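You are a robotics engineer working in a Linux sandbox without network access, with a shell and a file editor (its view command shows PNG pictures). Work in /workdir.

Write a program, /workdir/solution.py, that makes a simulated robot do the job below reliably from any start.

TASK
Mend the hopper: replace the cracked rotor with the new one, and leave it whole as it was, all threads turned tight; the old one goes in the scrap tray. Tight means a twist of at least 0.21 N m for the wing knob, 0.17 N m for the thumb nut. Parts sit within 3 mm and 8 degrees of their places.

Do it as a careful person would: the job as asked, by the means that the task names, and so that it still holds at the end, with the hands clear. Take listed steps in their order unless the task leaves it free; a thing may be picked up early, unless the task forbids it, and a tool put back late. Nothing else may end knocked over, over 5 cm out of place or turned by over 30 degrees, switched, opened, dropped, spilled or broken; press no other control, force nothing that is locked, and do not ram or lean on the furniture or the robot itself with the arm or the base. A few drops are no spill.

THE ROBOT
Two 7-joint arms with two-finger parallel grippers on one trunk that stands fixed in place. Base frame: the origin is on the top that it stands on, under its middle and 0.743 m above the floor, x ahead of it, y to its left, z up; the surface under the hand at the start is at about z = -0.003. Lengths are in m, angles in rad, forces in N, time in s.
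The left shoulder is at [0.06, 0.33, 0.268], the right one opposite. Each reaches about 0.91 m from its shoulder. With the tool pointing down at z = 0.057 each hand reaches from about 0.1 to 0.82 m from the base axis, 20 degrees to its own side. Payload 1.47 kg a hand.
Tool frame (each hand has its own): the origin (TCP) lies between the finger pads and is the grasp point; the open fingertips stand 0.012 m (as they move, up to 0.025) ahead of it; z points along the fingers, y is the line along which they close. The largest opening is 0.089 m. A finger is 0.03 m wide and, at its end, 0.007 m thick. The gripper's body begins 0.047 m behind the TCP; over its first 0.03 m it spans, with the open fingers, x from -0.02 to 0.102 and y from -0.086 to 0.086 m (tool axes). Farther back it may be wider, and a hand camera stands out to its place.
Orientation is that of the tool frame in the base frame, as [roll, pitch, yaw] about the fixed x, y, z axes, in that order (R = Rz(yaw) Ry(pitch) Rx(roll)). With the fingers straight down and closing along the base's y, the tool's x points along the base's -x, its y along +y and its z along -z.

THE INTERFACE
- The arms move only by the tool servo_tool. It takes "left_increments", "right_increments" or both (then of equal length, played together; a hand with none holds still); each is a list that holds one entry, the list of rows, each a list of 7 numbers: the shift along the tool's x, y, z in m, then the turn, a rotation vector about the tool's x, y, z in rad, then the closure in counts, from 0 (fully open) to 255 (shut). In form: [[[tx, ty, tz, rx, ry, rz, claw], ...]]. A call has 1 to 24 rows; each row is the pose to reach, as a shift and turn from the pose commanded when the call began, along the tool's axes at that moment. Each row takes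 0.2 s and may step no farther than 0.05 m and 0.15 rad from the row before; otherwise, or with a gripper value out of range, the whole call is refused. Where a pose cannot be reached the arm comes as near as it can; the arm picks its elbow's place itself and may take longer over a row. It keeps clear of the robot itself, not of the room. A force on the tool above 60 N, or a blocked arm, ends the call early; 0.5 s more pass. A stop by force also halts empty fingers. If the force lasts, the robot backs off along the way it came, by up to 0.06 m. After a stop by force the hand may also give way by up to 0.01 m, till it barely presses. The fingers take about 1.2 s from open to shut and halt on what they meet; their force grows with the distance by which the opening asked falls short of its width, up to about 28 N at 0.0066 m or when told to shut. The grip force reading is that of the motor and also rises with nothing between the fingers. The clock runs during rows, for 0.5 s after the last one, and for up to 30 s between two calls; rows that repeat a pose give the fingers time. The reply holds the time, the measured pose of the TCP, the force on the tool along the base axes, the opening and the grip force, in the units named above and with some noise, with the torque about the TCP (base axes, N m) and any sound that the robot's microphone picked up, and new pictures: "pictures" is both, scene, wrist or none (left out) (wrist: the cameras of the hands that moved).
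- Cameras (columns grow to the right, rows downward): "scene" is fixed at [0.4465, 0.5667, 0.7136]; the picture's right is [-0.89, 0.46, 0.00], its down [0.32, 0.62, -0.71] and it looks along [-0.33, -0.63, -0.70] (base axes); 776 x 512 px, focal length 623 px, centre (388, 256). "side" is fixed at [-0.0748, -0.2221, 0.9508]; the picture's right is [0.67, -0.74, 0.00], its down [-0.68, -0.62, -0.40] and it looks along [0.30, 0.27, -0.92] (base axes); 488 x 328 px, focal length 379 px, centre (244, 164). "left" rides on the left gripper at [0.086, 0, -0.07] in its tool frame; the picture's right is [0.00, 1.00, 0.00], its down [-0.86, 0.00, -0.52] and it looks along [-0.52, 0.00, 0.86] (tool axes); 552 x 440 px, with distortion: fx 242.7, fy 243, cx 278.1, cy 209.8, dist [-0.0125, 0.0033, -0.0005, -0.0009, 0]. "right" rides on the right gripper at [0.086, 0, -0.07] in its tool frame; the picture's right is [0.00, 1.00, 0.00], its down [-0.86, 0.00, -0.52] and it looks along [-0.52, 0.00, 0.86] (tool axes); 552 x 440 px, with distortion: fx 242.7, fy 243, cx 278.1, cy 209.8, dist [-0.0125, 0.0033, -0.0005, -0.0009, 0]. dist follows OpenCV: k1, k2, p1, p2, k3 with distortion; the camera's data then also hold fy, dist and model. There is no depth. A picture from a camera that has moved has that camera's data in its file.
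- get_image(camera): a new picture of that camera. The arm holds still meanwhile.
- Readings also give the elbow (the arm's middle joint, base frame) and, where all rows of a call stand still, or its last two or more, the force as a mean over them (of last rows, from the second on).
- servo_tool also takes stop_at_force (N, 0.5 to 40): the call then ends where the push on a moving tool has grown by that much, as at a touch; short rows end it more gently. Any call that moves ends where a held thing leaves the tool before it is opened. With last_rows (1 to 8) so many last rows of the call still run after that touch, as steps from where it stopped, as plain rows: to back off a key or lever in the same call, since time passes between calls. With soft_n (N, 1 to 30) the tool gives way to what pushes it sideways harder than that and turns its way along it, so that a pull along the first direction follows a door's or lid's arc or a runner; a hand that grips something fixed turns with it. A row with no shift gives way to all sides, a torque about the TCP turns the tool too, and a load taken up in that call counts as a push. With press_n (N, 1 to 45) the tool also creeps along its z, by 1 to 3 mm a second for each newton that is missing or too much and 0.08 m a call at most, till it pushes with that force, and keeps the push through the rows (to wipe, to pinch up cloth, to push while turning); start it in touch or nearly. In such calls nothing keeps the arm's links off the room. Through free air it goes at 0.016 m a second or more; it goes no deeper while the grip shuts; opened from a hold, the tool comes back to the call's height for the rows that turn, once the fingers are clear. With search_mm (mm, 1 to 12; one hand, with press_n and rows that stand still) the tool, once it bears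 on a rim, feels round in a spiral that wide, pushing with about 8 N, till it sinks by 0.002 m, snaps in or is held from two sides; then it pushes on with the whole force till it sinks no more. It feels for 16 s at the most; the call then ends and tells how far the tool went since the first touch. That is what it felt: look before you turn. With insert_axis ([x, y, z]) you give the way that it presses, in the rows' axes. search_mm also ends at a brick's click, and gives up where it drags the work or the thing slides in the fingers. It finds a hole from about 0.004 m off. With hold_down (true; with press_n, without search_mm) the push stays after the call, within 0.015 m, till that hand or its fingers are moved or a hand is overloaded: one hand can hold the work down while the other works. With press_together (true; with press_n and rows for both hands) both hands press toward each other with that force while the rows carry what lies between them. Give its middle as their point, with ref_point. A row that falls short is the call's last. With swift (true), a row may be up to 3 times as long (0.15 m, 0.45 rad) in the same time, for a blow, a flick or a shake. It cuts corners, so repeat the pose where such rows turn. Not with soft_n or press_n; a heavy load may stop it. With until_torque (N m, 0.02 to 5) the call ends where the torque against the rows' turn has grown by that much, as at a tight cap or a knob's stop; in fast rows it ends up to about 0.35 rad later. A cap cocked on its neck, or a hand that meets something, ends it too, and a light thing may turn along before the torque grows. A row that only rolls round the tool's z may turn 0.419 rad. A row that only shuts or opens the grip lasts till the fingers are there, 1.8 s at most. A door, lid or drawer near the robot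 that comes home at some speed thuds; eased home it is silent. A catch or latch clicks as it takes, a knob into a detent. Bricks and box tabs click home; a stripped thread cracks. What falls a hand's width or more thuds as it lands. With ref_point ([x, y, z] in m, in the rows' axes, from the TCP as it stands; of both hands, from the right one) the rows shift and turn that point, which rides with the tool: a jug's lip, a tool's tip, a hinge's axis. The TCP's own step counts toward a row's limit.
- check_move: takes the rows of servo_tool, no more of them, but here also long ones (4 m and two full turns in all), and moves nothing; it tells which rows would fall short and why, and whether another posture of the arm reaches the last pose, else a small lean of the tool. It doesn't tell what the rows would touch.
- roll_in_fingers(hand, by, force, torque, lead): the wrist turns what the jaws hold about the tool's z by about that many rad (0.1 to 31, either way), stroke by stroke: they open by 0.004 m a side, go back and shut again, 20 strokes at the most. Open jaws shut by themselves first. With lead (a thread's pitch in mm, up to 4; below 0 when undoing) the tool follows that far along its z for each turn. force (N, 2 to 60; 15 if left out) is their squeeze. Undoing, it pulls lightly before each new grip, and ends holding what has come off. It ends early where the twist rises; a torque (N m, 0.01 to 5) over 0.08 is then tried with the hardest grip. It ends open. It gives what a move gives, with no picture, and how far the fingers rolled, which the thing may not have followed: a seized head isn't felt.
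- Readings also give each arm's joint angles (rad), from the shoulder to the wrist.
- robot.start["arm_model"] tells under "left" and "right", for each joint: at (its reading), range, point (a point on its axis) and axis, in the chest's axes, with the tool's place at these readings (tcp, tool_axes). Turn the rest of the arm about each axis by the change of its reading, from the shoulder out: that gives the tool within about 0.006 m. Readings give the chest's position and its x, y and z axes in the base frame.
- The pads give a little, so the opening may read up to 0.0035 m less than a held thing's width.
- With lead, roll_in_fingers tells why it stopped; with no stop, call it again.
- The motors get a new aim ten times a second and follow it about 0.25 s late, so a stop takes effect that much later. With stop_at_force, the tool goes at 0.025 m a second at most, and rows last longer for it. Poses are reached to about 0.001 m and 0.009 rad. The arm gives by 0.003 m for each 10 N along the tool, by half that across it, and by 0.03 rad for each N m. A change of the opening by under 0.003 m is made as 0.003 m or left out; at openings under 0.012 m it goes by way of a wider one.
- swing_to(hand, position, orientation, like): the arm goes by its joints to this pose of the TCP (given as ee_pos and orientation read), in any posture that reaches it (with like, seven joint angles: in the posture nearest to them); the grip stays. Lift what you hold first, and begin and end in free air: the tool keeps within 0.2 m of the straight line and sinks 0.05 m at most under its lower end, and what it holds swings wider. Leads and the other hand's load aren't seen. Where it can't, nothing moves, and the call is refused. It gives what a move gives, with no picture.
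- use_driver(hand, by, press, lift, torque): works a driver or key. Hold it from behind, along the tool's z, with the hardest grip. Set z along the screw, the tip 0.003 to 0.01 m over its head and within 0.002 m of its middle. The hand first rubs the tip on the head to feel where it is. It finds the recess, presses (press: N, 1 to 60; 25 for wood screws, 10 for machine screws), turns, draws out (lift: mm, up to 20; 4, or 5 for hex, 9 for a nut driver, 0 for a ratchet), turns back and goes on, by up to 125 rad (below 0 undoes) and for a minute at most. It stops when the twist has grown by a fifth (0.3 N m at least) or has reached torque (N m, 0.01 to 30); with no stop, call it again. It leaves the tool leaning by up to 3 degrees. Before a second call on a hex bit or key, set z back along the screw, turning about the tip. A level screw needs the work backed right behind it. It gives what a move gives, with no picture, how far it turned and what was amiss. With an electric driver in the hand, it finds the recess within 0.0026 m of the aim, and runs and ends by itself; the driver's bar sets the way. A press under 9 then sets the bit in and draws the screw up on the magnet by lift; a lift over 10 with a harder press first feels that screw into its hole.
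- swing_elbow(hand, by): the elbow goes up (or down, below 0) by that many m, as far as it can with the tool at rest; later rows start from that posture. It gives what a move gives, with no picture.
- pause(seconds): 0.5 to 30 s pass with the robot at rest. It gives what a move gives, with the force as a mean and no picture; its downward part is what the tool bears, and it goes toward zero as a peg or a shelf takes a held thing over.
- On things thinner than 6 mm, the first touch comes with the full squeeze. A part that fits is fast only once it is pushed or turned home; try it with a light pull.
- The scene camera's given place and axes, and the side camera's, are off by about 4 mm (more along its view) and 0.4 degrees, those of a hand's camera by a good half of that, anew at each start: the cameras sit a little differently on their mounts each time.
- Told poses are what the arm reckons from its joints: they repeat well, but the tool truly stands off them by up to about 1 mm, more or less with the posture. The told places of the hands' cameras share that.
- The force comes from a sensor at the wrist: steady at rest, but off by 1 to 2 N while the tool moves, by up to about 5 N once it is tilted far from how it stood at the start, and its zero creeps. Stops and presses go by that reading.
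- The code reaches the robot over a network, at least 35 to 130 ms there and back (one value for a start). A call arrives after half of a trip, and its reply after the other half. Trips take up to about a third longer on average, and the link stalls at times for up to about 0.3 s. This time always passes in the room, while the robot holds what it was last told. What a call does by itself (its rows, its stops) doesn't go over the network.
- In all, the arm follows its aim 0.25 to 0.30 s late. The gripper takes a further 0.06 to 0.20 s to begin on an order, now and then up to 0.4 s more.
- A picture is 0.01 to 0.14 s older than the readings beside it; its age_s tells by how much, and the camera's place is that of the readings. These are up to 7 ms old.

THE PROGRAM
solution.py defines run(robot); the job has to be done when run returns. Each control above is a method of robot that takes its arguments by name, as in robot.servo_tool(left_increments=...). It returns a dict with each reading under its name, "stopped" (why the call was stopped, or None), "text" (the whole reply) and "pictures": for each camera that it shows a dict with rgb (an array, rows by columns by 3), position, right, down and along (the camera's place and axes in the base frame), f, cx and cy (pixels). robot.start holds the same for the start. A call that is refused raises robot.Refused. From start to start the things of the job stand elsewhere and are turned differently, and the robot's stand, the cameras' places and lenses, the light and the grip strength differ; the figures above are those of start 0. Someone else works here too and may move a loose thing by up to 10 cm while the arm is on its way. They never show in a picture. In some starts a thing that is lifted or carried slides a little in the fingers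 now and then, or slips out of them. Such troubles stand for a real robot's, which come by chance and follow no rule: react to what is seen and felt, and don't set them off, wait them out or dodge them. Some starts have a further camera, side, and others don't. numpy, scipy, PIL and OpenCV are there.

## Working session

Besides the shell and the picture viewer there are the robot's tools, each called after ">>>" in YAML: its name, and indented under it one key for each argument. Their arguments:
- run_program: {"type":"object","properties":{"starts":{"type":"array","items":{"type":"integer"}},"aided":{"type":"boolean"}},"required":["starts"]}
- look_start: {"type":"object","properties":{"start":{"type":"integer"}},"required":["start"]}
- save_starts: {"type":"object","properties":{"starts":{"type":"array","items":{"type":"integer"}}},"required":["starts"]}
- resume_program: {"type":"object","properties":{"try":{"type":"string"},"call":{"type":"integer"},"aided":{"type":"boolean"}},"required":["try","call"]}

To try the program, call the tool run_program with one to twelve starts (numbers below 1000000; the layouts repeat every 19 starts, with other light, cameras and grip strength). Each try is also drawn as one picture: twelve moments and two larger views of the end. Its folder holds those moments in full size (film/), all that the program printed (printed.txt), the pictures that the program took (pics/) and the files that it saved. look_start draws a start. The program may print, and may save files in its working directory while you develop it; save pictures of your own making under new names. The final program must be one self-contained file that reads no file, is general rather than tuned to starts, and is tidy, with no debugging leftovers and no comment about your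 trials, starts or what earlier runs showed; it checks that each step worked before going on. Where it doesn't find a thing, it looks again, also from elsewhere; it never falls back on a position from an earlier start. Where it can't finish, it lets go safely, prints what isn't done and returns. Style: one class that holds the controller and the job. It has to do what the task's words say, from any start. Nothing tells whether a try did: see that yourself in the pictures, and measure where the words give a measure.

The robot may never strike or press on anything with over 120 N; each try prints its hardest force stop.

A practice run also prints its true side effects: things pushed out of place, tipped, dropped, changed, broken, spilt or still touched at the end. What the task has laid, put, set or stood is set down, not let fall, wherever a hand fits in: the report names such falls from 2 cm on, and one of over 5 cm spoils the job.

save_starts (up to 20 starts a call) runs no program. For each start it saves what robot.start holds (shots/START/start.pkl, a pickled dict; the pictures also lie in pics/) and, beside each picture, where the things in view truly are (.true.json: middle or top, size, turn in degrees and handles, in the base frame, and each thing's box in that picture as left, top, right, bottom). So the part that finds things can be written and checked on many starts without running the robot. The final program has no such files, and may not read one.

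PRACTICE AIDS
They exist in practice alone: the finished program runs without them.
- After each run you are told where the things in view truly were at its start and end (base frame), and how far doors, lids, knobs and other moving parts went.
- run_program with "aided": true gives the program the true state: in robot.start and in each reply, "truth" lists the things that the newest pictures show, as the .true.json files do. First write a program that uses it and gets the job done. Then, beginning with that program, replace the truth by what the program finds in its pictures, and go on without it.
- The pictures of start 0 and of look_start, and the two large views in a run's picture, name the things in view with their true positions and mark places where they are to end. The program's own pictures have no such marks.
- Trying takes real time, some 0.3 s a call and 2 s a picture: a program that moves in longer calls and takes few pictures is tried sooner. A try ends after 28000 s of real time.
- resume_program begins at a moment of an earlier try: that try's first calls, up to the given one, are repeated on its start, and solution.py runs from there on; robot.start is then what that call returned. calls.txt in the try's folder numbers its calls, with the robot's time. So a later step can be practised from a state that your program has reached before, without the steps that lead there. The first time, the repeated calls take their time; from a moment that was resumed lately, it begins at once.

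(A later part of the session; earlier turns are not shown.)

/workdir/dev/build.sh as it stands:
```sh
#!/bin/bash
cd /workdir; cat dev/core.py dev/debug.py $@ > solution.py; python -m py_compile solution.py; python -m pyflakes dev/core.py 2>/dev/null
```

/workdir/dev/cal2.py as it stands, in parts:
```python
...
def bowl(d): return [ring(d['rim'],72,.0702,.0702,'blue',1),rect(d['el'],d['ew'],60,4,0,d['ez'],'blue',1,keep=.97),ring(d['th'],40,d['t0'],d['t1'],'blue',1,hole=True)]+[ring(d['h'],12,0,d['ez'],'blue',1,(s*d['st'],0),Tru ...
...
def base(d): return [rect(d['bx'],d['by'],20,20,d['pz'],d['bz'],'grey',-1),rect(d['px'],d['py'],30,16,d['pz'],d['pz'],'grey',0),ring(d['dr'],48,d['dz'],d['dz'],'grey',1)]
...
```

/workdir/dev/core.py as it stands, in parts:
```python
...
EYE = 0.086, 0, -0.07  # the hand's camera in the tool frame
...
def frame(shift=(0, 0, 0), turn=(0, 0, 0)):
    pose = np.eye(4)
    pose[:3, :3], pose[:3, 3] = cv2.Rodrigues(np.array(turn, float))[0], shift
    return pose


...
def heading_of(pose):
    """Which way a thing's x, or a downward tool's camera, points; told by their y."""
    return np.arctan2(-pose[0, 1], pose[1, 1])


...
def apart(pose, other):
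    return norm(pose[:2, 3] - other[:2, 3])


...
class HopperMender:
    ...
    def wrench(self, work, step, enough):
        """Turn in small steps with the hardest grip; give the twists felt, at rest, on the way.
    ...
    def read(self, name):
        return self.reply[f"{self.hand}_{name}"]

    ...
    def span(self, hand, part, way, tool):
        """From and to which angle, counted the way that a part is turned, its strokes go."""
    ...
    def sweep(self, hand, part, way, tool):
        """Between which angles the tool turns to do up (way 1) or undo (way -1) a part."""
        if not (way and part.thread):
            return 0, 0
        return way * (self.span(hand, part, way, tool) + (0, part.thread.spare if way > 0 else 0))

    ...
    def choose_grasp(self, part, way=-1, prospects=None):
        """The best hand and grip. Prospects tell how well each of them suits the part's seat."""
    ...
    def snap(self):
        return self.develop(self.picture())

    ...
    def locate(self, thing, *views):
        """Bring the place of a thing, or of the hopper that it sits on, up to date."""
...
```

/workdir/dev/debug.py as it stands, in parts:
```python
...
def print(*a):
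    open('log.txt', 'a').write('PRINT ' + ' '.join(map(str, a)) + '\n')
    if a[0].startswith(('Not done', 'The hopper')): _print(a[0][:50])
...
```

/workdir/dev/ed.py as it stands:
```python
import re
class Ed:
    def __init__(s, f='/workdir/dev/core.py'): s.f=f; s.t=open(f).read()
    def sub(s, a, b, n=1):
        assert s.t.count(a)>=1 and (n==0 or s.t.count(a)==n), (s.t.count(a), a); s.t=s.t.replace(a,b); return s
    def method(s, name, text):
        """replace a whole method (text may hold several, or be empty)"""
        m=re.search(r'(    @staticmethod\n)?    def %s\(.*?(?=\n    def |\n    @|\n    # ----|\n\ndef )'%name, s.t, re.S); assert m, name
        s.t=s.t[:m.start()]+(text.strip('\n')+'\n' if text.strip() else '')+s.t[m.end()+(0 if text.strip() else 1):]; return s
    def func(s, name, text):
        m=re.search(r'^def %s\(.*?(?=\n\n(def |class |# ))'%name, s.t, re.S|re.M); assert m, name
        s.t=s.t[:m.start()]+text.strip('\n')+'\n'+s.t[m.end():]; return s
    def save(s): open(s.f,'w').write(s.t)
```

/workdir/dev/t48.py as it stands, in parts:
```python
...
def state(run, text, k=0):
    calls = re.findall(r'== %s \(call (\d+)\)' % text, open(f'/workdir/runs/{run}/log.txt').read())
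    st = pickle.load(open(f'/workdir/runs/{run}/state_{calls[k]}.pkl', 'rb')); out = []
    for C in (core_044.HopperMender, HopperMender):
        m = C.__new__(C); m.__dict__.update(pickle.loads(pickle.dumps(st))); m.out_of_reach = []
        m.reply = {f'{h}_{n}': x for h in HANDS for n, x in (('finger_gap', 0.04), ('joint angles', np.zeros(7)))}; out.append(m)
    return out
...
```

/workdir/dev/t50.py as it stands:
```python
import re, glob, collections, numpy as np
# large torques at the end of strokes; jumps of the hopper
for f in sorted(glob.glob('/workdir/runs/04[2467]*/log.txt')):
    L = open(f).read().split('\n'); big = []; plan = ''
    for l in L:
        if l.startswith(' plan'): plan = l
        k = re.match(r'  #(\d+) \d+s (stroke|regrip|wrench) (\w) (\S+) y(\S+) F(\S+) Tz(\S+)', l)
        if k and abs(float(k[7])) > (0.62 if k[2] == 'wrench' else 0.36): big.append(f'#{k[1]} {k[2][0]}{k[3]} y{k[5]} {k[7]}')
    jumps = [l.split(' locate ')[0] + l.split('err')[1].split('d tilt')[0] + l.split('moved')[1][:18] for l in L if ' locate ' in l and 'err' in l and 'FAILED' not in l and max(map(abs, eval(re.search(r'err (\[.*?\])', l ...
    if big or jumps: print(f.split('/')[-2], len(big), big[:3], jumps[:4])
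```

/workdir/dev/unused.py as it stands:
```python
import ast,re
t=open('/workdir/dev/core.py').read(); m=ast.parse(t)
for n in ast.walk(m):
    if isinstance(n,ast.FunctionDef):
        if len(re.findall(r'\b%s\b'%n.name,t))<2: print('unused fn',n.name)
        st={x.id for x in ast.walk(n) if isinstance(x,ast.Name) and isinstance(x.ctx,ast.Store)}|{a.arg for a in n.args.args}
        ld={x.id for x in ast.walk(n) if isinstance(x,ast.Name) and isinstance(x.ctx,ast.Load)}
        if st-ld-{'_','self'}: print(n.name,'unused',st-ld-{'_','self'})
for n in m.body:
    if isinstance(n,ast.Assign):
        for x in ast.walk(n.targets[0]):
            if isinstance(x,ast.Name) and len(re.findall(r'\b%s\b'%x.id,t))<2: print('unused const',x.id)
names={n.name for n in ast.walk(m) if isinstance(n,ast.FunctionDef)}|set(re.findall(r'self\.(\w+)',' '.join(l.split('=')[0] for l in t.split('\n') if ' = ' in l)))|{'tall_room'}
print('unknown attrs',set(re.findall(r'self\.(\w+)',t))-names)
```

View /workdir/dev/a.png

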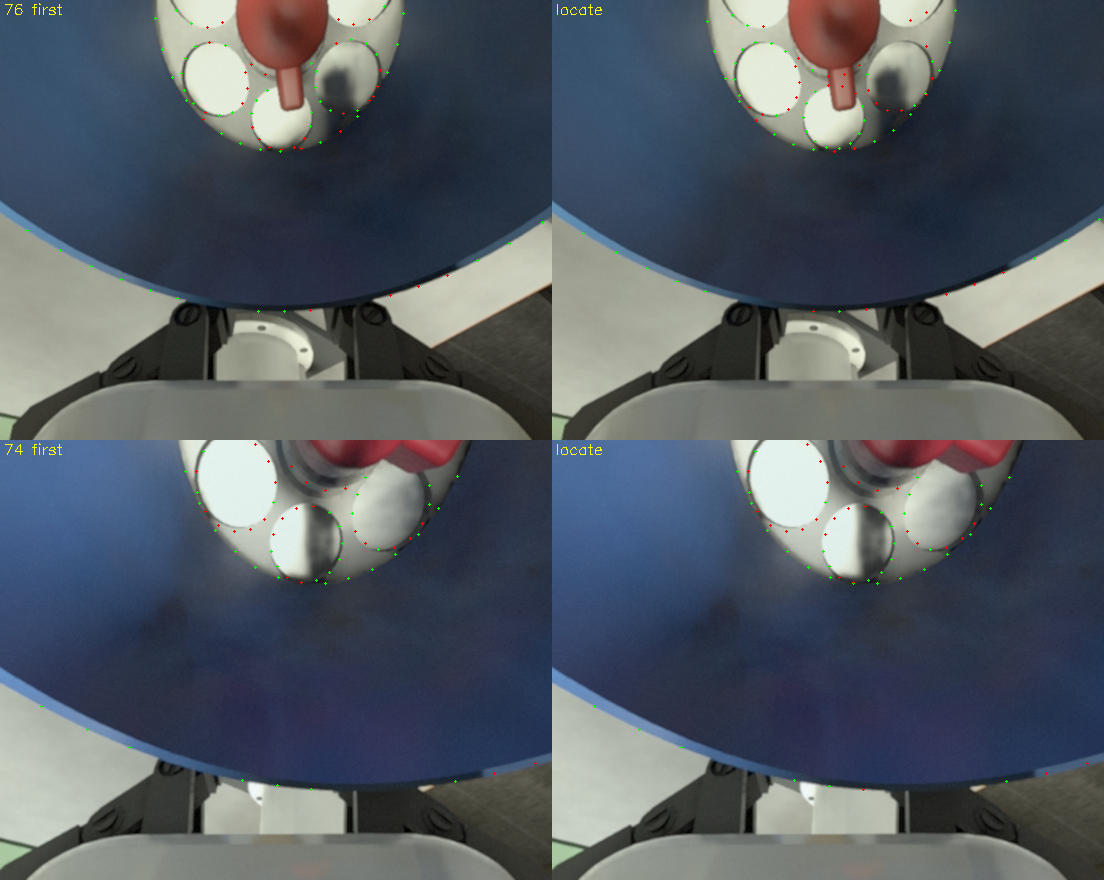

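```bash
cd /workdir; cat > dev/x49.py <<'E'
from ed import Ed
e = Ed()
e.sub('''        if self.locate(part, self.snap()) and apart(part.pose, expected) > 0.005:
            raise RuntimeError(f"the {part.name} is not between the fingers")
''', '''        if not self.blinded(goal):
            self.locate(part, self.snap())
        if apart(part.pose, expected) > 0.005:
            raise RuntimeError(f"the {part.name} is not between the fingers")
''')
e.sub('''        blinded = self.bowl.seated and apart(tool @ frame(EYE), self.base.pose) < 0.05
''', '')
e.sub('''0.008 * blinded - 0.3 * stretch
                - 0.0005 * turning - 0.03 * cramp - 0.008 * wound - 0.04 * np.sqrt(failures))
''', '''0.008 * self.blinded(tool) - 0.3 * stretch
                - 0.0005 * turning - 0.03 * cramp - 0.008 * wound - 0.04 * np.sqrt(failures))

    def blinded(self, tool):
        """Whether the hand's camera sees little but the inside of the bowl."""
        return self.bowl.seated and apart(tool @ frame(EYE), self.base.pose) < 0.05
''')
e.sub("window=0.56, spare=0", "window=0.5, spare=0")
e.sub("tight=0.21, proofs=12", "tight=0.21, proofs=24")
e.method('tighten', '''
    def tighten(self, work):
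        """Turn a snug part on to its stop, or till the twist has often been well over its mark.

        Where the pads keep slipping, grip after grip, a smaller margin will do.
        """
        thread = work.thread

        def proven(twists):
            surplus = np.array(thread.twists + twists) - thread.tight
            return surplus[-1] > 0.17 or (surplus > 0.035).sum() >= thread.proofs

        for _ in range(4):
            thread.twists += self.wrench(work, thread.step, proven)
            if proven([]):
                break
        else:
            if sum(twist > thread.tight + 0.01 for twist in thread.twists) < 4:
                raise RuntimeError(f"the {work.part.name} may not be tight yet")
        print(f"The {work.part.name} took a twist of {max(thread.twists):.2f} N m.")
''')
e.method('begin_work', '''
    def begin_work(self, part, way, origin):
        """What turning a part needs to know. The hand is at ease, so the twist felt is zero."""
        job = self.hand, part, way, origin
        twists = [self.robot.pause(seconds=0.5)[f"{self.hand}_torque"][2] for _ in range(4)]
        return Record(part=part, thread=part.thread, way=way, origin=origin, span=self.span(*job),
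                      end=way * self.sweep(*job)[1], zero=np.mean(twists))
''')
e.save()
E
dev/py x49.py; awk 'length > 100' dev/core.py; cat > dev/t52.py <<'E'
from t48 import *
for s in range(147, 166):
    run = f'044_start{s}' if os.path.exists(f'/workdir/runs/044_start{s}') else f'042_start{s}'; line = f'L{s % 19} '
    m = state(run, 'take off the thumb nut', 0)[1]
    for n in m.nuts:
        for w in (0.56, 0.5):
            n.thread.window = w; p = m.choose_grasp(n); T = n.pose @ p.grip
            line += f'{p.hand[0]}{p.score*1000:.0f} h{np.degrees(heading_of(T)):.0f} s{np.ptp(p.sweep):.2f}{"B" if m.blinded(T) else ""}, '
        line += '| '
    print(line, flush=True)
E
dev/py t52.py
```

```text
L14 l30 h175 s0.82, l30 h175 s0.82, | l29 h-5 s0.82, l29 h-5 s0.82, | 
L15 l21 h20 s0.82B, l21 h11 s0.82B, | l20 h-160 s0.82B, l18 h-160 s0.76B, | 
L16 l21 h126 s0.52, l19 h126 s0.46, | l27 h-20 s0.82, l26 h-28 s0.82, | 
L17 l-16 h-116 s0.52B, l-17 h-116 s0.46B, | l26 h-99 s0.82, l24 h-99 s0.76, | 
L18 r12 h-99 s0.82, r12 h-99 s0.82, | l-0 h72 s0.82, l-4 h72 s0.76, | 
L0 l30 h97 s0.82, l30 h97 s0.82, | l26 h-92 s0.82, l24 h-92 s0.76, | 
L1 l30 h107 s0.82, l30 h107 s0.82, | l27 h-82 s0.82, l26 h-73 s0.82, | 
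L2 l30 h133 s0.82, l30 h133 s0.82, | r3 h133 s0.82B, r3 h133 s0.82B, | 
L3 l30 h111 s0.82, l30 h111 s0.82, | l29 h-69 s0.82, l29 h-69 s0.82, | 
L4 l29 h-147 s0.82, l29 h-147 s0.82, | l1 h-173 s0.52B, l-0 h-173 s0.46B, | 
L5 l30 h119 s0.82, l30 h119 s0.82, | r3 h128 s0.82B, r1 h119 s0.82B, | 
L6 l30 h135 s0.82, l30 h135 s0.82, | l20 h135 s0.82B, l20 h135 s0.82B, | 
L7 l29 h-96 s0.82, l29 h-96 s0.82, | l30 h84 s0.82, l30 h84 s0.82, | 
L8 l29 h-108 s0.82, l29 h-108 s0.82, | l20 h-117 s0.82B, l18 h-108 s0.82B, | 
L9 r12 h-106 s0.82, r12 h-106 s0.82, | l-9 h48 s0.52, l-11 h48 s0.46, | 
L10 l29 h-93 s0.82, l29 h-93 s0.82, | l30 h87 s0.82, l30 h87 s0.82, | 
L11 l29 h-136 s0.82, l29 h-136 s0.82, | l21 h-136 s0.82B, l21 h-136 s0.82B, | 
L12 l29 h-100 s0.82, l29 h-100 s0.82, | l30 h80 s0.82, l30 h80 s0.82, | 
L13 l23 h84 s0.82, l22 h93 s0.82, | r-2 h-113 s0.52, r-4 h-113 s0.46, | 
```

```bash
cd /workdir; dev/build.sh
```

```text
(no output)
```

>>> run_program:
  starts: [199,184,187,188,194,173,171,176,179,186,182,177]
  aided: true

```text
start 199: the program ran to its end; ended at 2089 s after 978 calls; force stops 0; side effects: none; picture: runs/049_start199/film.png
truly, at the start (base frame, m): hopper base middle [0.178, 0.117, 0.041], turned -106.0 degrees; rotor middle [0.297, 0.368, 0.01], turned 105.0 degrees; hopper bowl middle [0.178, 0.117, 0.088], turned -106.0 degrees; wing knob middle [0.178, 0.117, 0.086], turned -106.0 degrees; thumb nut middle [0.206, 0.215, 0.062], turned -106.0 degrees; thumb nut middle [0.149, 0.019, 0.062], turned -106.0 degrees; cracked rotor middle [0.178, 0.117, 0.063], turned -106.0 degrees; scrap tray top [0.243, -0.182, 0.002], turned -93.0 degrees; leaflet middle [0.557, -0.027, 0.14], turned -95.0 degrees; oil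 can middle [0.627, 0.591, 0.096], turned -73.0 degrees
truly, at the end (base frame, m): hopper base middle [0.176, 0.118, 0.041], turned -107.0 degrees; rotor middle [0.176, 0.118, 0.063], turned 13.0 degrees; hopper bowl middle [0.175, 0.118, 0.088], turned -107.0 degrees; wing knob middle [0.176, 0.118, 0.086], turned -39.0 degrees; thumb nut middle [0.205, 0.216, 0.062], turned -114.0 degrees; thumb nut middle [0.146, 0.021, 0.062], turned 14.0 degrees; cracked rotor middle [0.243, -0.185, 0.014], turned -94.0 degrees; scrap tray top [0.243, -0.182, 0.002], turned -93.0 degrees
The hopper is mended.

start 184: the program ran to its end; ended at 2111 s after 949 calls; force stops 0; side effects: none; picture: runs/049_start184/film.png
truly, at the start (base frame, m): hopper base middle [0.176, 0.113, 0.032], turned -87.0 degrees; rotor middle [0.392, 0.295, 0.002], turned -165.0 degrees; hopper bowl middle [0.176, 0.113, 0.078], turned -87.0 degrees; wing knob middle [0.176, 0.113, 0.075], turned -87.0 degrees; thumb nut middle [0.171, 0.211, 0.053], turned -87.0 degrees; thumb nut middle [0.181, 0.015, 0.053], turned -87.0 degrees; cracked rotor middle [0.176, 0.113, 0.053], turned -87.0 degrees; scrap tray top [0.305, -0.143, -0.005], turned -87.0 degrees; leaflet middle [0.587, 0.109, 0.127], turned -88.0 degrees; scrap tray middle [0.305, -0.143, 0.002], turned -87.0 degrees; insulating tape middle [0.64, -0.304, 0.001], turned 93.0 degrees; oil can middle [0.605, 0.666, 0.086], turned -67.0 degrees
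truly, at the end (base frame, m): hopper base middle [0.176, 0.113, 0.032], turned -87.0 degrees; rotor middle [0.176, 0.112, 0.053], turned 153.0 degrees; hopper bowl middle [0.176, 0.112, 0.078], turned -87.0 degrees; wing knob middle [0.176, 0.113, 0.075], turned -22.0 degrees; thumb nut middle [0.17, 0.21, 0.053], turned -104.0 degrees; thumb nut middle [0.181, 0.015, 0.053], turned -77.0 degrees; cracked rotor middle [0.306, -0.145, 0.007], turned -86.0 degrees; scrap tray top [0.305, -0.143, -0.005], turned -87.0 degrees
The hopper is mended.

start 187: the program ran to its end; ended at 1561 s after 721 calls; force stops 0; side effects: none; picture: runs/049_start187/film.png
truly, at the start (base frame, m): hopper base middle [0.329, -0.041, 0.036], turned -28.0 degrees; rotor middle [0.169, 0.186, 0.007], turned -4.0 degrees; hopper bowl middle [0.329, -0.041, 0.08], turned -28.0 degrees; wing knob middle [0.329, -0.041, 0.078], turned -28.0 degrees; thumb nut middle [0.246, 0.004, 0.056], turned -28.0 degrees; thumb nut middle [0.413, -0.086, 0.056], turned -28.0 degrees; cracked rotor middle [0.329, -0.041, 0.056], turned -28.0 degrees; scrap tray top [0.289, -0.23, 0.0], turned -95.0 degrees; leaflet middle [0.601, 0.109, 0.125], turned -100.0 degrees; scrap tray middle [0.289, -0.23, 0.007], turned -95.0 degrees; insulating tape middle [0.598, -0.436, 0.005], turned -95.0 degrees
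truly, at the end (base frame, m): hopper base middle [0.329, -0.042, 0.036], turned -28.0 degrees; rotor middle [0.329, -0.042, 0.056], turned -29.0 degrees; hopper bowl middle [0.33, -0.042, 0.08], turned -28.0 degrees; wing knob middle [0.329, -0.042, 0.078], turned -115.0 degrees; thumb nut middle [0.246, 0.003, 0.056], turned 95.0 degrees; thumb nut middle [0.413, -0.087, 0.056], turned 28.0 degrees; cracked rotor middle [0.288, -0.232, 0.011], turned -35.0 degrees; scrap tray top [0.289, -0.23, 0.0], turned -95.0 degrees
The hopper is mended.

start 188: the program ran to its end; ended at 1613 s after 704 calls; force stops 0; side effects: none; picture: runs/049_start188/film.png
truly, at the start (base frame, m): hopper base middle [0.207, -0.095, 0.039], turned -91.0 degrees; rotor middle [0.195, 0.182, 0.007], turned 72.0 degrees; hopper bowl middle [0.207, -0.095, 0.088], turned -91.0 degrees; wing knob middle [0.207, -0.095, 0.086], turned -91.0 degrees; thumb nut middle [0.208, 0.011, 0.061], turned -91.0 degrees; thumb nut middle [0.206, -0.201, 0.061], turned -91.0 degrees; cracked rotor middle [0.207, -0.095, 0.062], turned -91.0 degrees; scrap tray top [0.41, -0.141, -0.002], turned -154.0 degrees; leaflet middle [0.594, -0.003, 0.12], turned -85.0 degrees; insulating tape middle [0.653, -0.469, 0.003], turned -85.0 degrees; scrap tray middle [0.41, -0.141, 0.005], turned -154.0 degrees
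truly, at the end (base frame, m): hopper base middle [0.205, -0.095, 0.039], turned -91.0 degrees; rotor middle [0.205, -0.094, 0.062], turned 29.0 degrees; hopper bowl middle [0.205, -0.095, 0.088], turned -91.0 degrees; wing knob middle [0.205, -0.095, 0.086], turned -167.0 degrees; thumb nut middle [0.207, 0.011, 0.061], turned -76.0 degrees; thumb nut middle [0.203, -0.2, 0.061], turned -86.0 degrees; cracked rotor middle [0.41, -0.14, 0.011], turned -95.0 degrees; scrap tray top [0.41, -0.141, -0.002], turned -154.0 degrees
The hopper is mended.

start 194: the program ran to its end; ended at 1738 s after 752 calls; force stops 0; side effects: none; picture: runs/049_start194/film.png
truly, at the start (base frame, m): hopper base middle [0.229, 0.064, 0.038], turned -147.0 degrees; rotor middle [0.332, 0.302, 0.006], turned 177.0 degrees; hopper bowl middle [0.229, 0.064, 0.086], turned -147.0 degrees; wing knob middle [0.229, 0.064, 0.083], turned -147.0 degrees; thumb nut middle [0.316, 0.121, 0.059], turned -147.0 degrees; thumb nut middle [0.141, 0.008, 0.059], turned -147.0 degrees; cracked rotor middle [0.229, 0.064, 0.06], turned -147.0 degrees; scrap tray top [0.314, -0.238, -0.003], turned -87.0 degrees; leaflet middle [0.557, -0.035, 0.127], turned -81.0 degrees; scrap tray middle [0.314, -0.238, 0.004], turned -87.0 degrees; insulating tape middle [0.648, -0.402, 0.003], turned -87.0 degrees; oil can middle [0.621, 0.568, 0.09], turned -67.0 degrees
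truly, at the end (base frame, m): hopper base middle [0.228, 0.065, 0.038], turned -147.0 degrees; rotor middle [0.228, 0.064, 0.06], turned 92.0 degrees; hopper bowl middle [0.228, 0.064, 0.086], turned -147.0 degrees; wing knob middle [0.228, 0.065, 0.083], turned -115.0 degrees; thumb nut middle [0.316, 0.121, 0.059], turned -160.0 degrees; thumb nut middle [0.14, 0.009, 0.059], turned -59.0 degrees; cracked rotor middle [0.315, -0.238, 0.01], turned -148.0 degrees; scrap tray top [0.314, -0.238, -0.003], turned -87.0 degrees
The hopper is mended.

start 173: the program ran to its end; ended at 1731 s after 861 calls; force stops 0; side effects: none; picture: runs/049_start173/film.png
truly, at the start (base frame, m): hopper base middle [0.221, 0.111, 0.031], turned -47.0 degrees; rotor middle [0.263, 0.337, 0.002], turned -115.0 degrees; hopper bowl middle [0.221, 0.111, 0.075], turned -47.0 degrees; wing knob middle [0.221, 0.111, 0.073], turned -47.0 degrees; thumb nut middle [0.157, 0.18, 0.051], turned -47.0 degrees; thumb nut middle [0.286, 0.042, 0.051], turned -47.0 degrees; cracked rotor middle [0.221, 0.111, 0.051], turned -47.0 degrees; scrap tray top [0.313, -0.144, -0.005], turned -84.0 degrees; leaflet middle [0.557, 0.119, 0.118], turned -95.0 degrees; scrap tray middle [0.313, -0.144, 0.002], turned -84.0 degrees; oil can middle [0.571, 0.679, 0.088], turned -64.0 degrees; insulating tape middle [0.655, -0.288, 0.001], turned -84.0 degrees
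truly, at the end (base frame, m): hopper base middle [0.22, 0.112, 0.031], turned -47.0 degrees; rotor middle [0.22, 0.112, 0.051], turned -167.0 degrees; hopper bowl middle [0.221, 0.112, 0.075], turned -47.0 degrees; wing knob middle [0.22, 0.112, 0.073], turned 143.0 degrees; thumb nut middle [0.156, 0.181, 0.051], turned -43.0 degrees; thumb nut middle [0.285, 0.043, 0.051], turned -56.0 degrees; cracked rotor middle [0.312, -0.143, 0.006], turned 6.0 degrees; scrap tray top [0.313, -0.144, -0.005], turned -84.0 degrees
The hopper is mended.

start 171: the program ran to its end; ended at 1612 s after 770 calls; force stops 0; side effects: none; picture: runs/049_start171/film.png
truly, at the start (base frame, m): hopper base middle [0.211, 0.012, 0.038], turned -83.0 degrees; rotor middle [0.268, 0.227, 0.009], turned -66.0 degrees; hopper bowl middle [0.211, 0.012, 0.082], turned -83.0 degrees; wing knob middle [0.211, 0.012, 0.079], turned -83.0 degrees; thumb nut middle [0.2, 0.106, 0.057], turned -83.0 degrees; thumb nut middle [0.222, -0.083, 0.057], turned -83.0 degrees; cracked rotor middle [0.211, 0.012, 0.058], turned -83.0 degrees; scrap tray top [0.242, -0.232, 0.001], turned -91.0 degrees; leaflet middle [0.48, -0.043, 0.135], turned -94.0 degrees; scrap tray middle [0.242, -0.232, 0.009], turned -91.0 degrees; insulating tape middle [0.562, -0.42, 0.006], turned -91.0 degrees
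truly, at the end (base frame, m): hopper base middle [0.211, 0.016, 0.038], turned -84.0 degrees; rotor middle [0.211, 0.015, 0.058], turned -143.0 degrees; hopper bowl middle [0.211, 0.015, 0.082], turned -83.0 degrees; wing knob middle [0.211, 0.016, 0.079], turned -121.0 degrees; thumb nut middle [0.2, 0.11, 0.057], turned -82.0 degrees; thumb nut middle [0.221, -0.079, 0.057], turned -18.0 degrees; cracked rotor middle [0.24, -0.233, 0.013], turned -91.0 degrees; scrap tray top [0.242, -0.232, 0.001], turned -91.0 degrees
The hopper is mended.

start 176: the program ran to its end; ended at 1800 s after 805 calls; force stops 0; side effects: none; picture: runs/049_start176/film.png
truly, at the start (base frame, m): hopper base middle [0.247, 0.118, 0.044], turned -61.0 degrees; rotor middle [0.201, 0.422, 0.011], turned -170.0 degrees; hopper bowl middle [0.247, 0.118, 0.093], turned -61.0 degrees; wing knob middle [0.247, 0.118, 0.091], turned -61.0 degrees; thumb nut middle [0.195, 0.212, 0.066], turned -61.0 degrees; thumb nut middle [0.3, 0.025, 0.066], turned -61.0 degrees; cracked rotor middle [0.247, 0.118, 0.066], turned -61.0 degrees; scrap tray top [0.304, -0.167, 0.002], turned -90.0 degrees; leaflet middle [0.554, 0.247, 0.137], turned -76.0 degrees; oil can middle [0.643, 0.626, 0.092], turned -70.0 degrees; scrap tray middle [0.304, -0.167, 0.009], turned -90.0 degrees; insulating tape middle [0.631, -0.345, 0.007], turned -90.0 degrees
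truly, at the end (base frame, m): hopper base middle [0.247, 0.119, 0.044], turned -61.0 degrees; rotor middle [0.247, 0.119, 0.066], turned 59.0 degrees; hopper bowl middle [0.248, 0.118, 0.093], turned -61.0 degrees; wing knob middle [0.247, 0.119, 0.091], turned 15.0 degrees; thumb nut middle [0.195, 0.212, 0.066], turned 19.0 degrees; thumb nut middle [0.3, 0.026, 0.066], turned -4.0 degrees; cracked rotor middle [0.306, -0.168, 0.015], turned -90.0 degrees; scrap tray top [0.304, -0.167, 0.002], turned -90.0 degrees
The hopper is mended.

start 179: the program ran to its end; ended at 1697 s after 775 calls; force stops 0; side effects: none; picture: runs/049_start179/film.png
truly, at the start (base frame, m): hopper base middle [0.242, -0.015, 0.037], turned -109.0 degrees; rotor middle [0.039, 0.212, 0.006], turned -92.0 degrees; hopper bowl middle [0.242, -0.015, 0.084], turned -109.0 degrees; wing knob middle [0.242, -0.015, 0.082], turned -109.0 degrees; thumb nut middle [0.274, 0.081, 0.058], turned -109.0 degrees; thumb nut middle [0.209, -0.112, 0.058], turned -109.0 degrees; cracked rotor middle [0.242, -0.015, 0.059], turned -109.0 degrees; scrap tray top [0.216, -0.271, -0.003], turned -88.0 degrees; leaflet middle [0.506, 0.031, 0.129], turned -88.0 degrees; scrap tray middle [0.216, -0.271, 0.004], turned -88.0 degrees; insulating tape middle [0.546, -0.442, 0.003], turned -88.0 degrees
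truly, at the end (base frame, m): hopper base middle [0.241, -0.015, 0.037], turned -108.0 degrees; rotor middle [0.241, -0.015, 0.059], turned 72.0 degrees; hopper bowl middle [0.241, -0.014, 0.084], turned -108.0 degrees; wing knob middle [0.241, -0.015, 0.082], turned 63.0 degrees; thumb nut middle [0.273, 0.082, 0.058], turned 16.0 degrees; thumb nut middle [0.209, -0.112, 0.058], turned -55.0 degrees; cracked rotor middle [0.215, -0.271, 0.01], turned -119.0 degrees; scrap tray top [0.216, -0.271, -0.003], turned -88.0 degrees
The hopper is mended.

start 186: the program ran to its end; ended at 1494 s after 737 calls; force stops 0; side effects: none; picture: runs/049_start186/film.png
truly, at the start (base frame, m): hopper base middle [0.242, 0.071, 0.041], turned -169.0 degrees; rotor middle [0.192, 0.329, 0.012], turned -25.0 degrees; hopper bowl middle [0.242, 0.071, 0.086], turned -169.0 degrees; wing knob middle [0.242, 0.071, 0.084], turned -169.0 degrees; thumb nut middle [0.337, 0.089, 0.061], turned -169.0 degrees; thumb nut middle [0.147, 0.052, 0.061], turned -169.0 degrees; cracked rotor middle [0.242, 0.071, 0.062], turned -169.0 degrees; scrap tray top [0.204, -0.185, 0.004], turned -96.0 degrees; leaflet middle [0.514, 0.048, 0.126], turned -88.0 degrees; scrap tray middle [0.204, -0.185, 0.011], turned -96.0 degrees; insulating tape middle [0.508, -0.398, 0.009], turned -96.0 degrees
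truly, at the end (base frame, m): hopper base middle [0.242, 0.072, 0.041], turned -169.0 degrees; rotor middle [0.242, 0.072, 0.062], turned 10.0 degrees; hopper bowl middle [0.242, 0.072, 0.086], turned -170.0 degrees; wing knob middle [0.242, 0.072, 0.084], turned 115.0 degrees; thumb nut middle [0.337, 0.09, 0.061], turned 102.0 degrees; thumb nut middle [0.147, 0.054, 0.061], turned -79.0 degrees; cracked rotor middle [0.204, -0.186, 0.016], turned -6.0 degrees; scrap tray top [0.204, -0.185, 0.004], turned -96.0 degrees
The hopper is mended.

start 182: the program ran to its end; ended at 1721 s after 759 calls; force stops 0; side effects: none; picture: runs/049_start182/film.png
truly, at the start (base frame, m): hopper base middle [0.246, 0.14, 0.04], turned -136.0 degrees; rotor middle [0.279, 0.401, 0.011], turned 18.0 degrees; hopper bowl middle [0.246, 0.14, 0.085], turned -136.0 degrees; wing knob middle [0.246, 0.14, 0.083], turned -136.0 degrees; thumb nut middle [0.316, 0.207, 0.06], turned -136.0 degrees; thumb nut middle [0.176, 0.073, 0.06], turned -136.0 degrees; cracked rotor middle [0.246, 0.14, 0.061], turned -136.0 degrees; scrap tray top [0.279, -0.233, 0.003], turned -86.0 degrees; leaflet middle [0.523, 0.123, 0.122], turned -98.0 degrees; scrap tray middle [0.279, -0.233, 0.009], turned -86.0 degrees; oil can middle [0.571, 0.578, 0.088], turned -66.0 degrees
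truly, at the end (base frame, m): hopper base middle [0.244, 0.141, 0.04], turned -136.0 degrees; rotor middle [0.245, 0.141, 0.061], turned -76.0 degrees; hopper bowl middle [0.244, 0.141, 0.085], turned -136.0 degrees; wing knob middle [0.244, 0.141, 0.083], turned -117.0 degrees; thumb nut middle [0.314, 0.208, 0.06], turned 178.0 degrees; thumb nut middle [0.174, 0.074, 0.06], turned -118.0 degrees; cracked rotor middle [0.28, -0.231, 0.014], turned -86.0 degrees; scrap tray top [0.279, -0.233, 0.003], turned -86.0 degrees
The hopper is mended.

start 177: the program ran to its end; ended at 1515 s after 723 calls; force stops 0; side effects: none; picture: runs/049_start177/film.png
truly, at the start (base frame, m): hopper base middle [0.241, -0.004, 0.036], turned -44.0 degrees; rotor middle [0.313, 0.232, 0.004], turned -169.0 degrees; hopper bowl middle [0.241, -0.004, 0.084], turned -44.0 degrees; wing knob middle [0.241, -0.004, 0.081], turned -44.0 degrees; thumb nut middle [0.168, 0.069, 0.057], turned -44.0 degrees; thumb nut middle [0.315, -0.076, 0.057], turned -44.0 degrees; cracked rotor middle [0.241, -0.004, 0.058], turned -44.0 degrees; scrap tray top [0.325, -0.227, -0.004], turned -90.0 degrees; leaflet middle [0.56, 0.177, 0.134], turned -108.0 degrees; scrap tray middle [0.325, -0.227, 0.003], turned -90.0 degrees; insulating tape middle [0.65, -0.407, 0.001], turned -90.0 degrees
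truly, at the end (base frame, m): hopper base middle [0.242, -0.004, 0.036], turned -45.0 degrees; rotor middle [0.242, -0.004, 0.058], turned 135.0 degrees; hopper bowl middle [0.242, -0.005, 0.084], turned -45.0 degrees; wing knob middle [0.242, -0.004, 0.081], turned 113.0 degrees; thumb nut middle [0.169, 0.069, 0.057], turned -51.0 degrees; thumb nut middle [0.315, -0.077, 0.057], turned -154.0 degrees; cracked rotor middle [0.324, -0.228, 0.008], turned -60.0 degrees; scrap tray top [0.325, -0.227, -0.004], turned -90.0 degrees
The hopper is mended.
```

```bash
cd /workdir; cp dev/core.py dev/core_049.py; dev/py sm.py 049 1 | sed 's/^    low.*| tw/    /' | cut -c1-330; dev/py t50.py >/dev/null; sed -i 's/04\[2467\]/049/' dev/t50.py; dev/py t50.py | cut -c1-250; for s in 184 187 188 194 199; do grep -c "^ lower" runs/049_start$s/log.txt; done | tr '\n' ' '
```

```text
171: 
     (35) 5 5 15 31 53 / (14) 22 20 20 19 15 / (4) 14 28 22 21 / (13) 22 16 15 13 11 / (10) 3 -1 14 20 22
173: 
     (27) 17 20 19 33 58 / (14) 12 8 3 3 13 / (6) 9 8 5 14 23 / (14) 15 8 8 6 1 / (14) 21 24 22 19 15 / (3) 9 18 24
176: 
     (39) 16 16 32 38 60 / (5) 3 20 22 26 39 / (6) 17 24 24 25 30
177: 
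     (29) 14 15 13 33 45 / (9) 7 19 23 27 37 / (6) 10 25 32 33 29
179: v21 wing knob [-1.1,3.0,-3.4] 0.1 0/0 [-3.0,0.3,-0.0] q0.16/0.63/5; v42 bowl [0.1,0.8,-0.7] 0.1 1/1 [0.0,-0.0,3.8] q0.34/0.89/256
     (32) 32 32 33 33 58 / (6) 25 28 26 20 21 / (6) 18 21 21 21 30
182: v17 bowl [-2.2,-1.4,-1.0] 0.7 0/1 [-0.3,1.6,0.0] q0.74/0.92/56
     (13) 27 27 28 28 47 / (7) 19 25 28 34 33 / (8) 18 25 27 32 35
184: 
     (30) 22 22 20 32 57 / (10) 19 22 24 25 30 / (8) 13 15 14 20 23 / (8) 16 15 11 14 22 / (1) 23
186: 
     (32) 8 8 14 31 44 / (13) 4 15 18 28 26 / (7) 20 22 28 25 22
187: 
     (28) 11 8 12 24 48 / (7) 18 24 29 25 24 / (5) 13 24 28 24 24
188: v39 bowl [-0.0,0.3,-0.1] 0.4 2/2 [-0.4,-0.3,4.2] q0.38/0.91/256
     (10) 22 20 20 28 46 / (5) 13 17 25 23 36 / (7) 17 25 26 25 30
194: 
     (24) 16 15 22 30 62 / (7) 16 17 22 31 37 / (6) 17 21 30 27 33
199: fingers do not hold thumb nut
     (26) 18 18 21 26 49 / (4) 23 18 32 35 / (5) 19 15 23 27 41
049_start194 1 ['#480 wl y40 0.64'] []
17 9 6 5 10 
```

```bash
cd /workdir; awk '/    def leads\(/{f=1} f' dev/core.py; sed -n 42,146p dev/core.py; dev/py unused.py
```

```text
    def leads(self, part):
        """Where a stray part last was, then wherever it seems to show in wide views."""
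        last, views = part.pose, []
        yield self.middle(part)
        for hand in HANDS:
            for view in self.lookouts(part, hand):
                views.append(view)
                self.map_table([view])
                if part.lumps:
                    yield from self.sightings(part, views)
                    continue
                part.pose = frame((*view.tool[:2, 3], self.table)) @ spin(heading_of(last))
                if self.search([part], [view], 0.25) >= GOOD_MATCH:
                    yield self.middle(part)
                part.pose = last
        yield from self.sightings(part, views, least=1)

    def examine(self, part, place):
        """Try to make out how a part lies, at or near a place; if it is far off, go closer."""
        found = False
        for _ in range(3):
            views, last = self.look_at(place, part), part.pose
            if views and norm(place[:2] - self.base.pose[:2, 3]) < 0.14:
                self.locate(self.base, *views)
            guesses = self.guesses(part, place, views) if views else []
            if not guesses or self.best_of(part, views, guesses, FALLEN, 10) < GOOD_MATCH:
                part.pose = last
                break
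            found = True
            if norm(self.middle(part) - place) < 0.04:
                break
            place = self.middle(part)
        if found:
            self.take_stock(part)
        return found

    def look_at(self, place, part):
        """Up to three close views of a place from different sides, by the hand that gets there."""
        around = apply(frame(place), self.scale * lathed((12, 0))[::3])
        for hand in HANDS:
            options = []
            for heading, lean, away in product(angles_round(12), (-0.2, 0.3), (0.07, 0.12, 0.18)):
                pose = backed(downward(place, heading) @ leaning(lean), away + self.radius(part))
                eye = apply(pose, np.array(EYE))
                blind = self.hidden(around, around[:, 2], eye).mean()
                if self.rate(hand, pose, opening=FULL_GAP) > 0.01 * (hand == "left"):
                    options.append((away + 0.3 * blind + 0.05 * lean, heading, pose))
            chosen = []
            for _, heading, pose in sorted(options, key=lambda option: option[0]):
                if all(np.cos(heading - other) < 0.6 for other, _ in chosen):
                    chosen.append((heading, pose))
            if len(chosen) > 1:
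                return [*islice(self.glances(hand, [pose for _, pose in chosen]), 3)]
        return []

    def sightings(self, part, views, least=2):
        """Places over the table where lines of sight to a part's colour meet, the best first."""
        rays = np.array([ray for view in views for ray in self.patches(part, view)]).reshape(-1, 6)
        eyes, ways, levels, places = rays[:, :3], rays[:, 3:], np.arange(0, 0.1, 0.002), []
        solids = self.solids(self.all_but(part))
        for eye, way in zip(eyes, ways):
            points = eye + np.outer((self.table + levels - eye[2]) / way[2], way)
            misses = norm(np.cross(points[:, None] - eyes, ways), axis=2) / self.radius(part)
            support = np.exp(-4 * misses ** 2).sum(axis=1) - abs(levels - 0.01)
            place, level = points[support.argmax()], levels[support.argmax()]
            borne = level < 0.025 or (beside(place, solids) - solids[:, 2]).min() < 0.01
            if support.max() > least - 0.6 and level > 0.003 and borne and place[0] > -0.03:
                places.append((support.max(), place))
        return [place for _, place in sorted(places, key=lambda place: -place[0])]

    def patches(self, part, view):
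        """Lines of sight to the patches of a part's colour and size that are no known thing."""
        tints = view.colours[..., 1:] / view.colours[..., :1] ** 2 * (1, 1.25, 1)
        tinted = view.mask * (tints.argmax(axis=2) + 1 == part.colour) * (tints.max(axis=2) > 0.3)
        for other in self.all_but(part):
            if other.colour == part.colour:
                feet, tops, normals, _, _ = self.outline([other])
                pixels = self.project(view, np.r_[feet, tops] + 0.008 * np.r_[normals, normals])
                cv2.fillConvexPoly(tinted, cv2.convexHull(pixels.round().astype(np.int32)), 0)
        _, _, boxes, middles = cv2.connectedComponentsWithStats(cv2.medianBlur(tinted, 3))
        camera = view.camera @ view.arm.mount
        for area, middle in zip(boxes[1:, cv2.CC_STAT_AREA], middles[1:]):
            way = camera[:3, :3] @ (*(middle - view.centre) / view.focal, 1)
            depth = (camera[2, 3] - self.table) / max(-way[2], 1e-6)
            if 0.6 < np.sqrt(area) * depth / view.focal[0] / self.radius(part) < 4 and depth < 0.7:
                yield np.r_[camera[:3, 3], way / norm(way)]

    def guesses(self, part, place, views):
        """Poses in which a part may have come to rest near a place."""
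        if part.lumps:
            tilts = [leaning(np.pi / 2)] + [frame(turn=(n * np.pi / 4, 0, 0)) for n in (0, 1, 2, 4)]
            return [backed(frame(middle, (0, 0, turn)) @ tilt, part.middle * self.scale)
                    for middle in self.sightings(part, views)[:2]
                    for tilt, turn in product(tilts, angles_round(12))]
        tilts = [frame(turn=tilt * spin(turn)[:3, 0])
                 for tilt, turn in product((0.25, 0.55), angles_round(8))]
        found, turn = [], spin(heading_of(part.pose))
        for level, tilt in product((0.002, 0.012, 0.025, 0.04, 0.055, 0.07), [frame(), *tilts]):
            part.pose = frame((*place[:2], self.table + level)) @ tilt @ turn
            if self.cloud(part, part.pose)[:, 2].min() > self.table - 0.01:
                start = part.pose
                for score, motion in self.candidates([part], views, 0.1, 0.003)[:2]:
                    part.pose = start
                    self.shift([part], motion)
                    found.append((score * self.plausible(part), part.pose))
        return [pose for _, pose in sorted(found, key=lambda guess: -guess[0])[:10]]

    def take_stock(self, part):
        """A part that is upright on its seat, or in the open, is no longer astray."""
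        if tilt_of(part.pose) > 0.008 / self.radius(part) ** 0.75:
            return
        thread, proud, offset = part.thread, self.proud(part), inv(self.seat(part)) @ part.pose
        length = thread.length * self.scale if thread else 0
        square = np.cos(part.symmetry * heading_of(offset)) > np.cos(part.symmetry * 0.1)
        floor = self.table + 0.004 * (apart(part.pose, self.tray.pose) < 0.05)
        if norm(offset[:2, 3]) < 0.003 and -0.003 < proud < length + 0.0025 and (thread or square):
            if thread:
                thread.engaged = thread.turns * np.clip(1 - proud / length, 0, 1)
            part.pose, part.seated, part.astray = self.seat(part), True, False
        elif abs(part.pose[2, 3] - floor) < 0.003:
            part.pose = frame((*part.pose[:2, 3], floor), (0, 0, heading_of(part.pose)))
            part.astray = bool(part.lumps) and self.choose_grasp(part).score < 0


def run(robot):
    HopperMender(robot).mend()
def frame(shift=(0, 0, 0), turn=(0, 0, 0)):
    pose = np.eye(4)
    pose[:3, :3], pose[:3, 3] = cv2.Rodrigues(np.array(turn, float))[0], shift
    return pose


def spin(angle):
    return frame(turn=(0, 0, angle))


def raised(pose, height):
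    return frame((0, 0, height)) @ pose


def swivelled(pose, angle):
    """A pose turned about the plumb line through it."""
    return frame(pose[:3, 3], (0, 0, angle)) @ frame(-pose[:3, 3]) @ pose


def backed(pose, distance):
    return pose @ frame((0, 0, -distance))


def leaning(angle):
    return frame(turn=(0, angle, 0))


def at_least(pose, height):
    return raised(pose, max(0, height - pose[2, 3]))


def downward(position, heading):
    """The tool pointing straight down, its camera looking toward the heading."""
    return frame(position) @ spin(heading) @ leaning(np.pi)


def apply(pose, points):
    return points @ pose[:3, :3].T + pose[:3, 3]


def turn_of(pose):
    return Rotation.from_matrix(pose[:3, :3]).as_rotvec()


def heading_of(pose):
    """Which way a thing's x, or a downward tool's camera, points; told by their y."""
    return np.arctan2(-pose[0, 1], pose[1, 1])


def tilt_of(pose):
    return np.arccos(np.clip(pose[2, 2], -1, 1))


def angle_between(pose, other):
    return norm(turn_of(inv(pose) @ other))


def apart(pose, other):
    return norm(pose[:2, 3] - other[:2, 3])


def between(start, goal, shares):
    way = inv(start) @ goal
    return [start @ frame(share * way[:3, 3], share * turn_of(way)) for share in shares]


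def rows_for(poses, gaps):
    """The robot's rows for poses in the tool's frame; their turn may go on past half a turn."""
    rows, last = [], np.zeros(3)
    for pose, gap in zip(poses, np.broadcast_to(gaps, len(poses))):
        short = turn_of(pose)
        long = short * (1 - 2 * np.pi / max(norm(short), 1e-9))
        last = long if norm(long - last) < norm(short - last) - 1 else short
        rows.append(np.r_[pose[:3, 3], last, 255 * (1 - min(gap / FULL_GAP, 1))].tolist())
    return rows


def angles_round(count):
    return np.arange(count) * 2 * np.pi / count


def spiral(number, spacing):
    """A level shift; in turn they cover the surroundings evenly, from the middle outward."""
    return frame(spacing * np.sqrt(number) * spin(2.4 * number)[:3, 0])


def ring(radius, count, edge, at=(0, 0)):
    """Outline rows: x, y, outward normal, then the edge (foot, top, colour, sign of its step).

    A negative radius gives a hole.
    """
    normals = np.c_[np.cos(angles_round(count)), np.sin(angles_round(count))]
    return np.c_[at + radius * normals, normals, np.tile(edge, (count, 1))]


def oblong(half_x, half_y, spacing, edge, at=(0, 0), corner=1.0):
    """Outline rows of a rectangle without its corners."""
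    rows = []
    for side in (1, -1):
        xs, ys = (np.linspace(corner - half, half - corner, 2 + int(2 * half / spacing))
                  for half in (half_x, half_y))
        rows += [(at[0] + x, at[1] + side * half_y, 0, side, *edge) for x in xs]
        rows += [(at[0] + side * half_x, at[1] + y, side, 0, *edge) for y in ys]
    return np.array(rows)

unused fn __init__
candidates unused {'field'}
unknown attrs set()
```

```bash
cd /workdir && cp dev/core.py solution.py && wc -l solution.py && python3 -c "import ast;ast.parse(open('solution.py').read())" && grep -n "truth\|open(\|pickle\|import " solution.py | head -20 && sed -n 1,40p solution.py | cut -c1-110
```

```text
1764 solution.py
7:from itertools import islice, product
8:from types import SimpleNamespace as Record
10:import cv2
11:import numpy as np
12:from numpy.linalg import inv, norm
13:from scipy import ndimage
14:from scipy.spatial.transform import Rotation
"""Mend the hopper: replace its cracked rotor with the new one.

Things are found by matching their outlines with the edges in the hand cameras' pictures.
Poses are 4x4 frames. Shapes are in nominal mm about the middle of a thing's foot; their
common scale, the table's height and how each camera sits on its mount are measured first.
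"""
from itertools import islice, product
from types import SimpleNamespace as Record

import cv2
import numpy as np
from numpy.linalg import inv, norm
from scipy import ndimage
from scipy.spatial.transform import Rotation

HANDS = ("left", "right")
FULL_GAP = 0.0887
TIP = 0.0255  # the nearly shut fingertips stand this far ahead of the TCP
PAD = 0.015  # half the width of a finger
EYE = 0.086, 0, -0.07  # the hand's camera in the tool frame
LEANS = -0.55, 1.17  # how far the hand can lean over the table, toward its camera and away from it
EASY_ROLL = 2.6  # the wrist rolls this far either way with room to spare
SURVEY = [(0.40, 0.30, 0.34), (0.40, -0.02, 0.34), (0.25, -0.02, 0.32), (0.25, 0.34, 0.32)]
PARK = 0.28, 0.55  # how far ahead and how high the idle hand waits
TUCK = 0.22  # the roll of the upper arm that brings a drawn-back elbow over to the left
WALL = -0.48  # the bench stands in a corner; the wall on the right may be this near
MIDDLE = 0.3, 0.08  # of the place of work
GIVE = 0.0003  # how far the arm gives along the tool for each newton
HOLD_DOWN = 6  # the push that keeps the light hopper from turning with a thread
AMPLE = 0.03  # more clearance than this is no better
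TALLEST, SLOPE = 0.3, 0.28  # how high other things on the table may be, and how they lean back
MAP_CORNER, MAP_CELLS, MAP_STEP = np.array([-0.1, -0.6]), (180, 290), 0.005

GREY, BLUE, YELLOW, RED = range(4)
FAIR_MATCH, GOOD_MATCH = 0.45, 0.55  # shares of a visible outline that lie on edges
ON_TABLE = [0.004, 0.004, 0, 0, 0, 0.1]  # doubt about a pose: shifts, then turns
IN_HAND = [0.004, 0.004, 0.003, 0.08, 0.08, 0.1]
FALLEN = [0.006, 0.006, 0.006, 0.25, 0.25, 0.25]
CAMERA_DOUBT = [0.003] * 3 + [0.005] * 3
```

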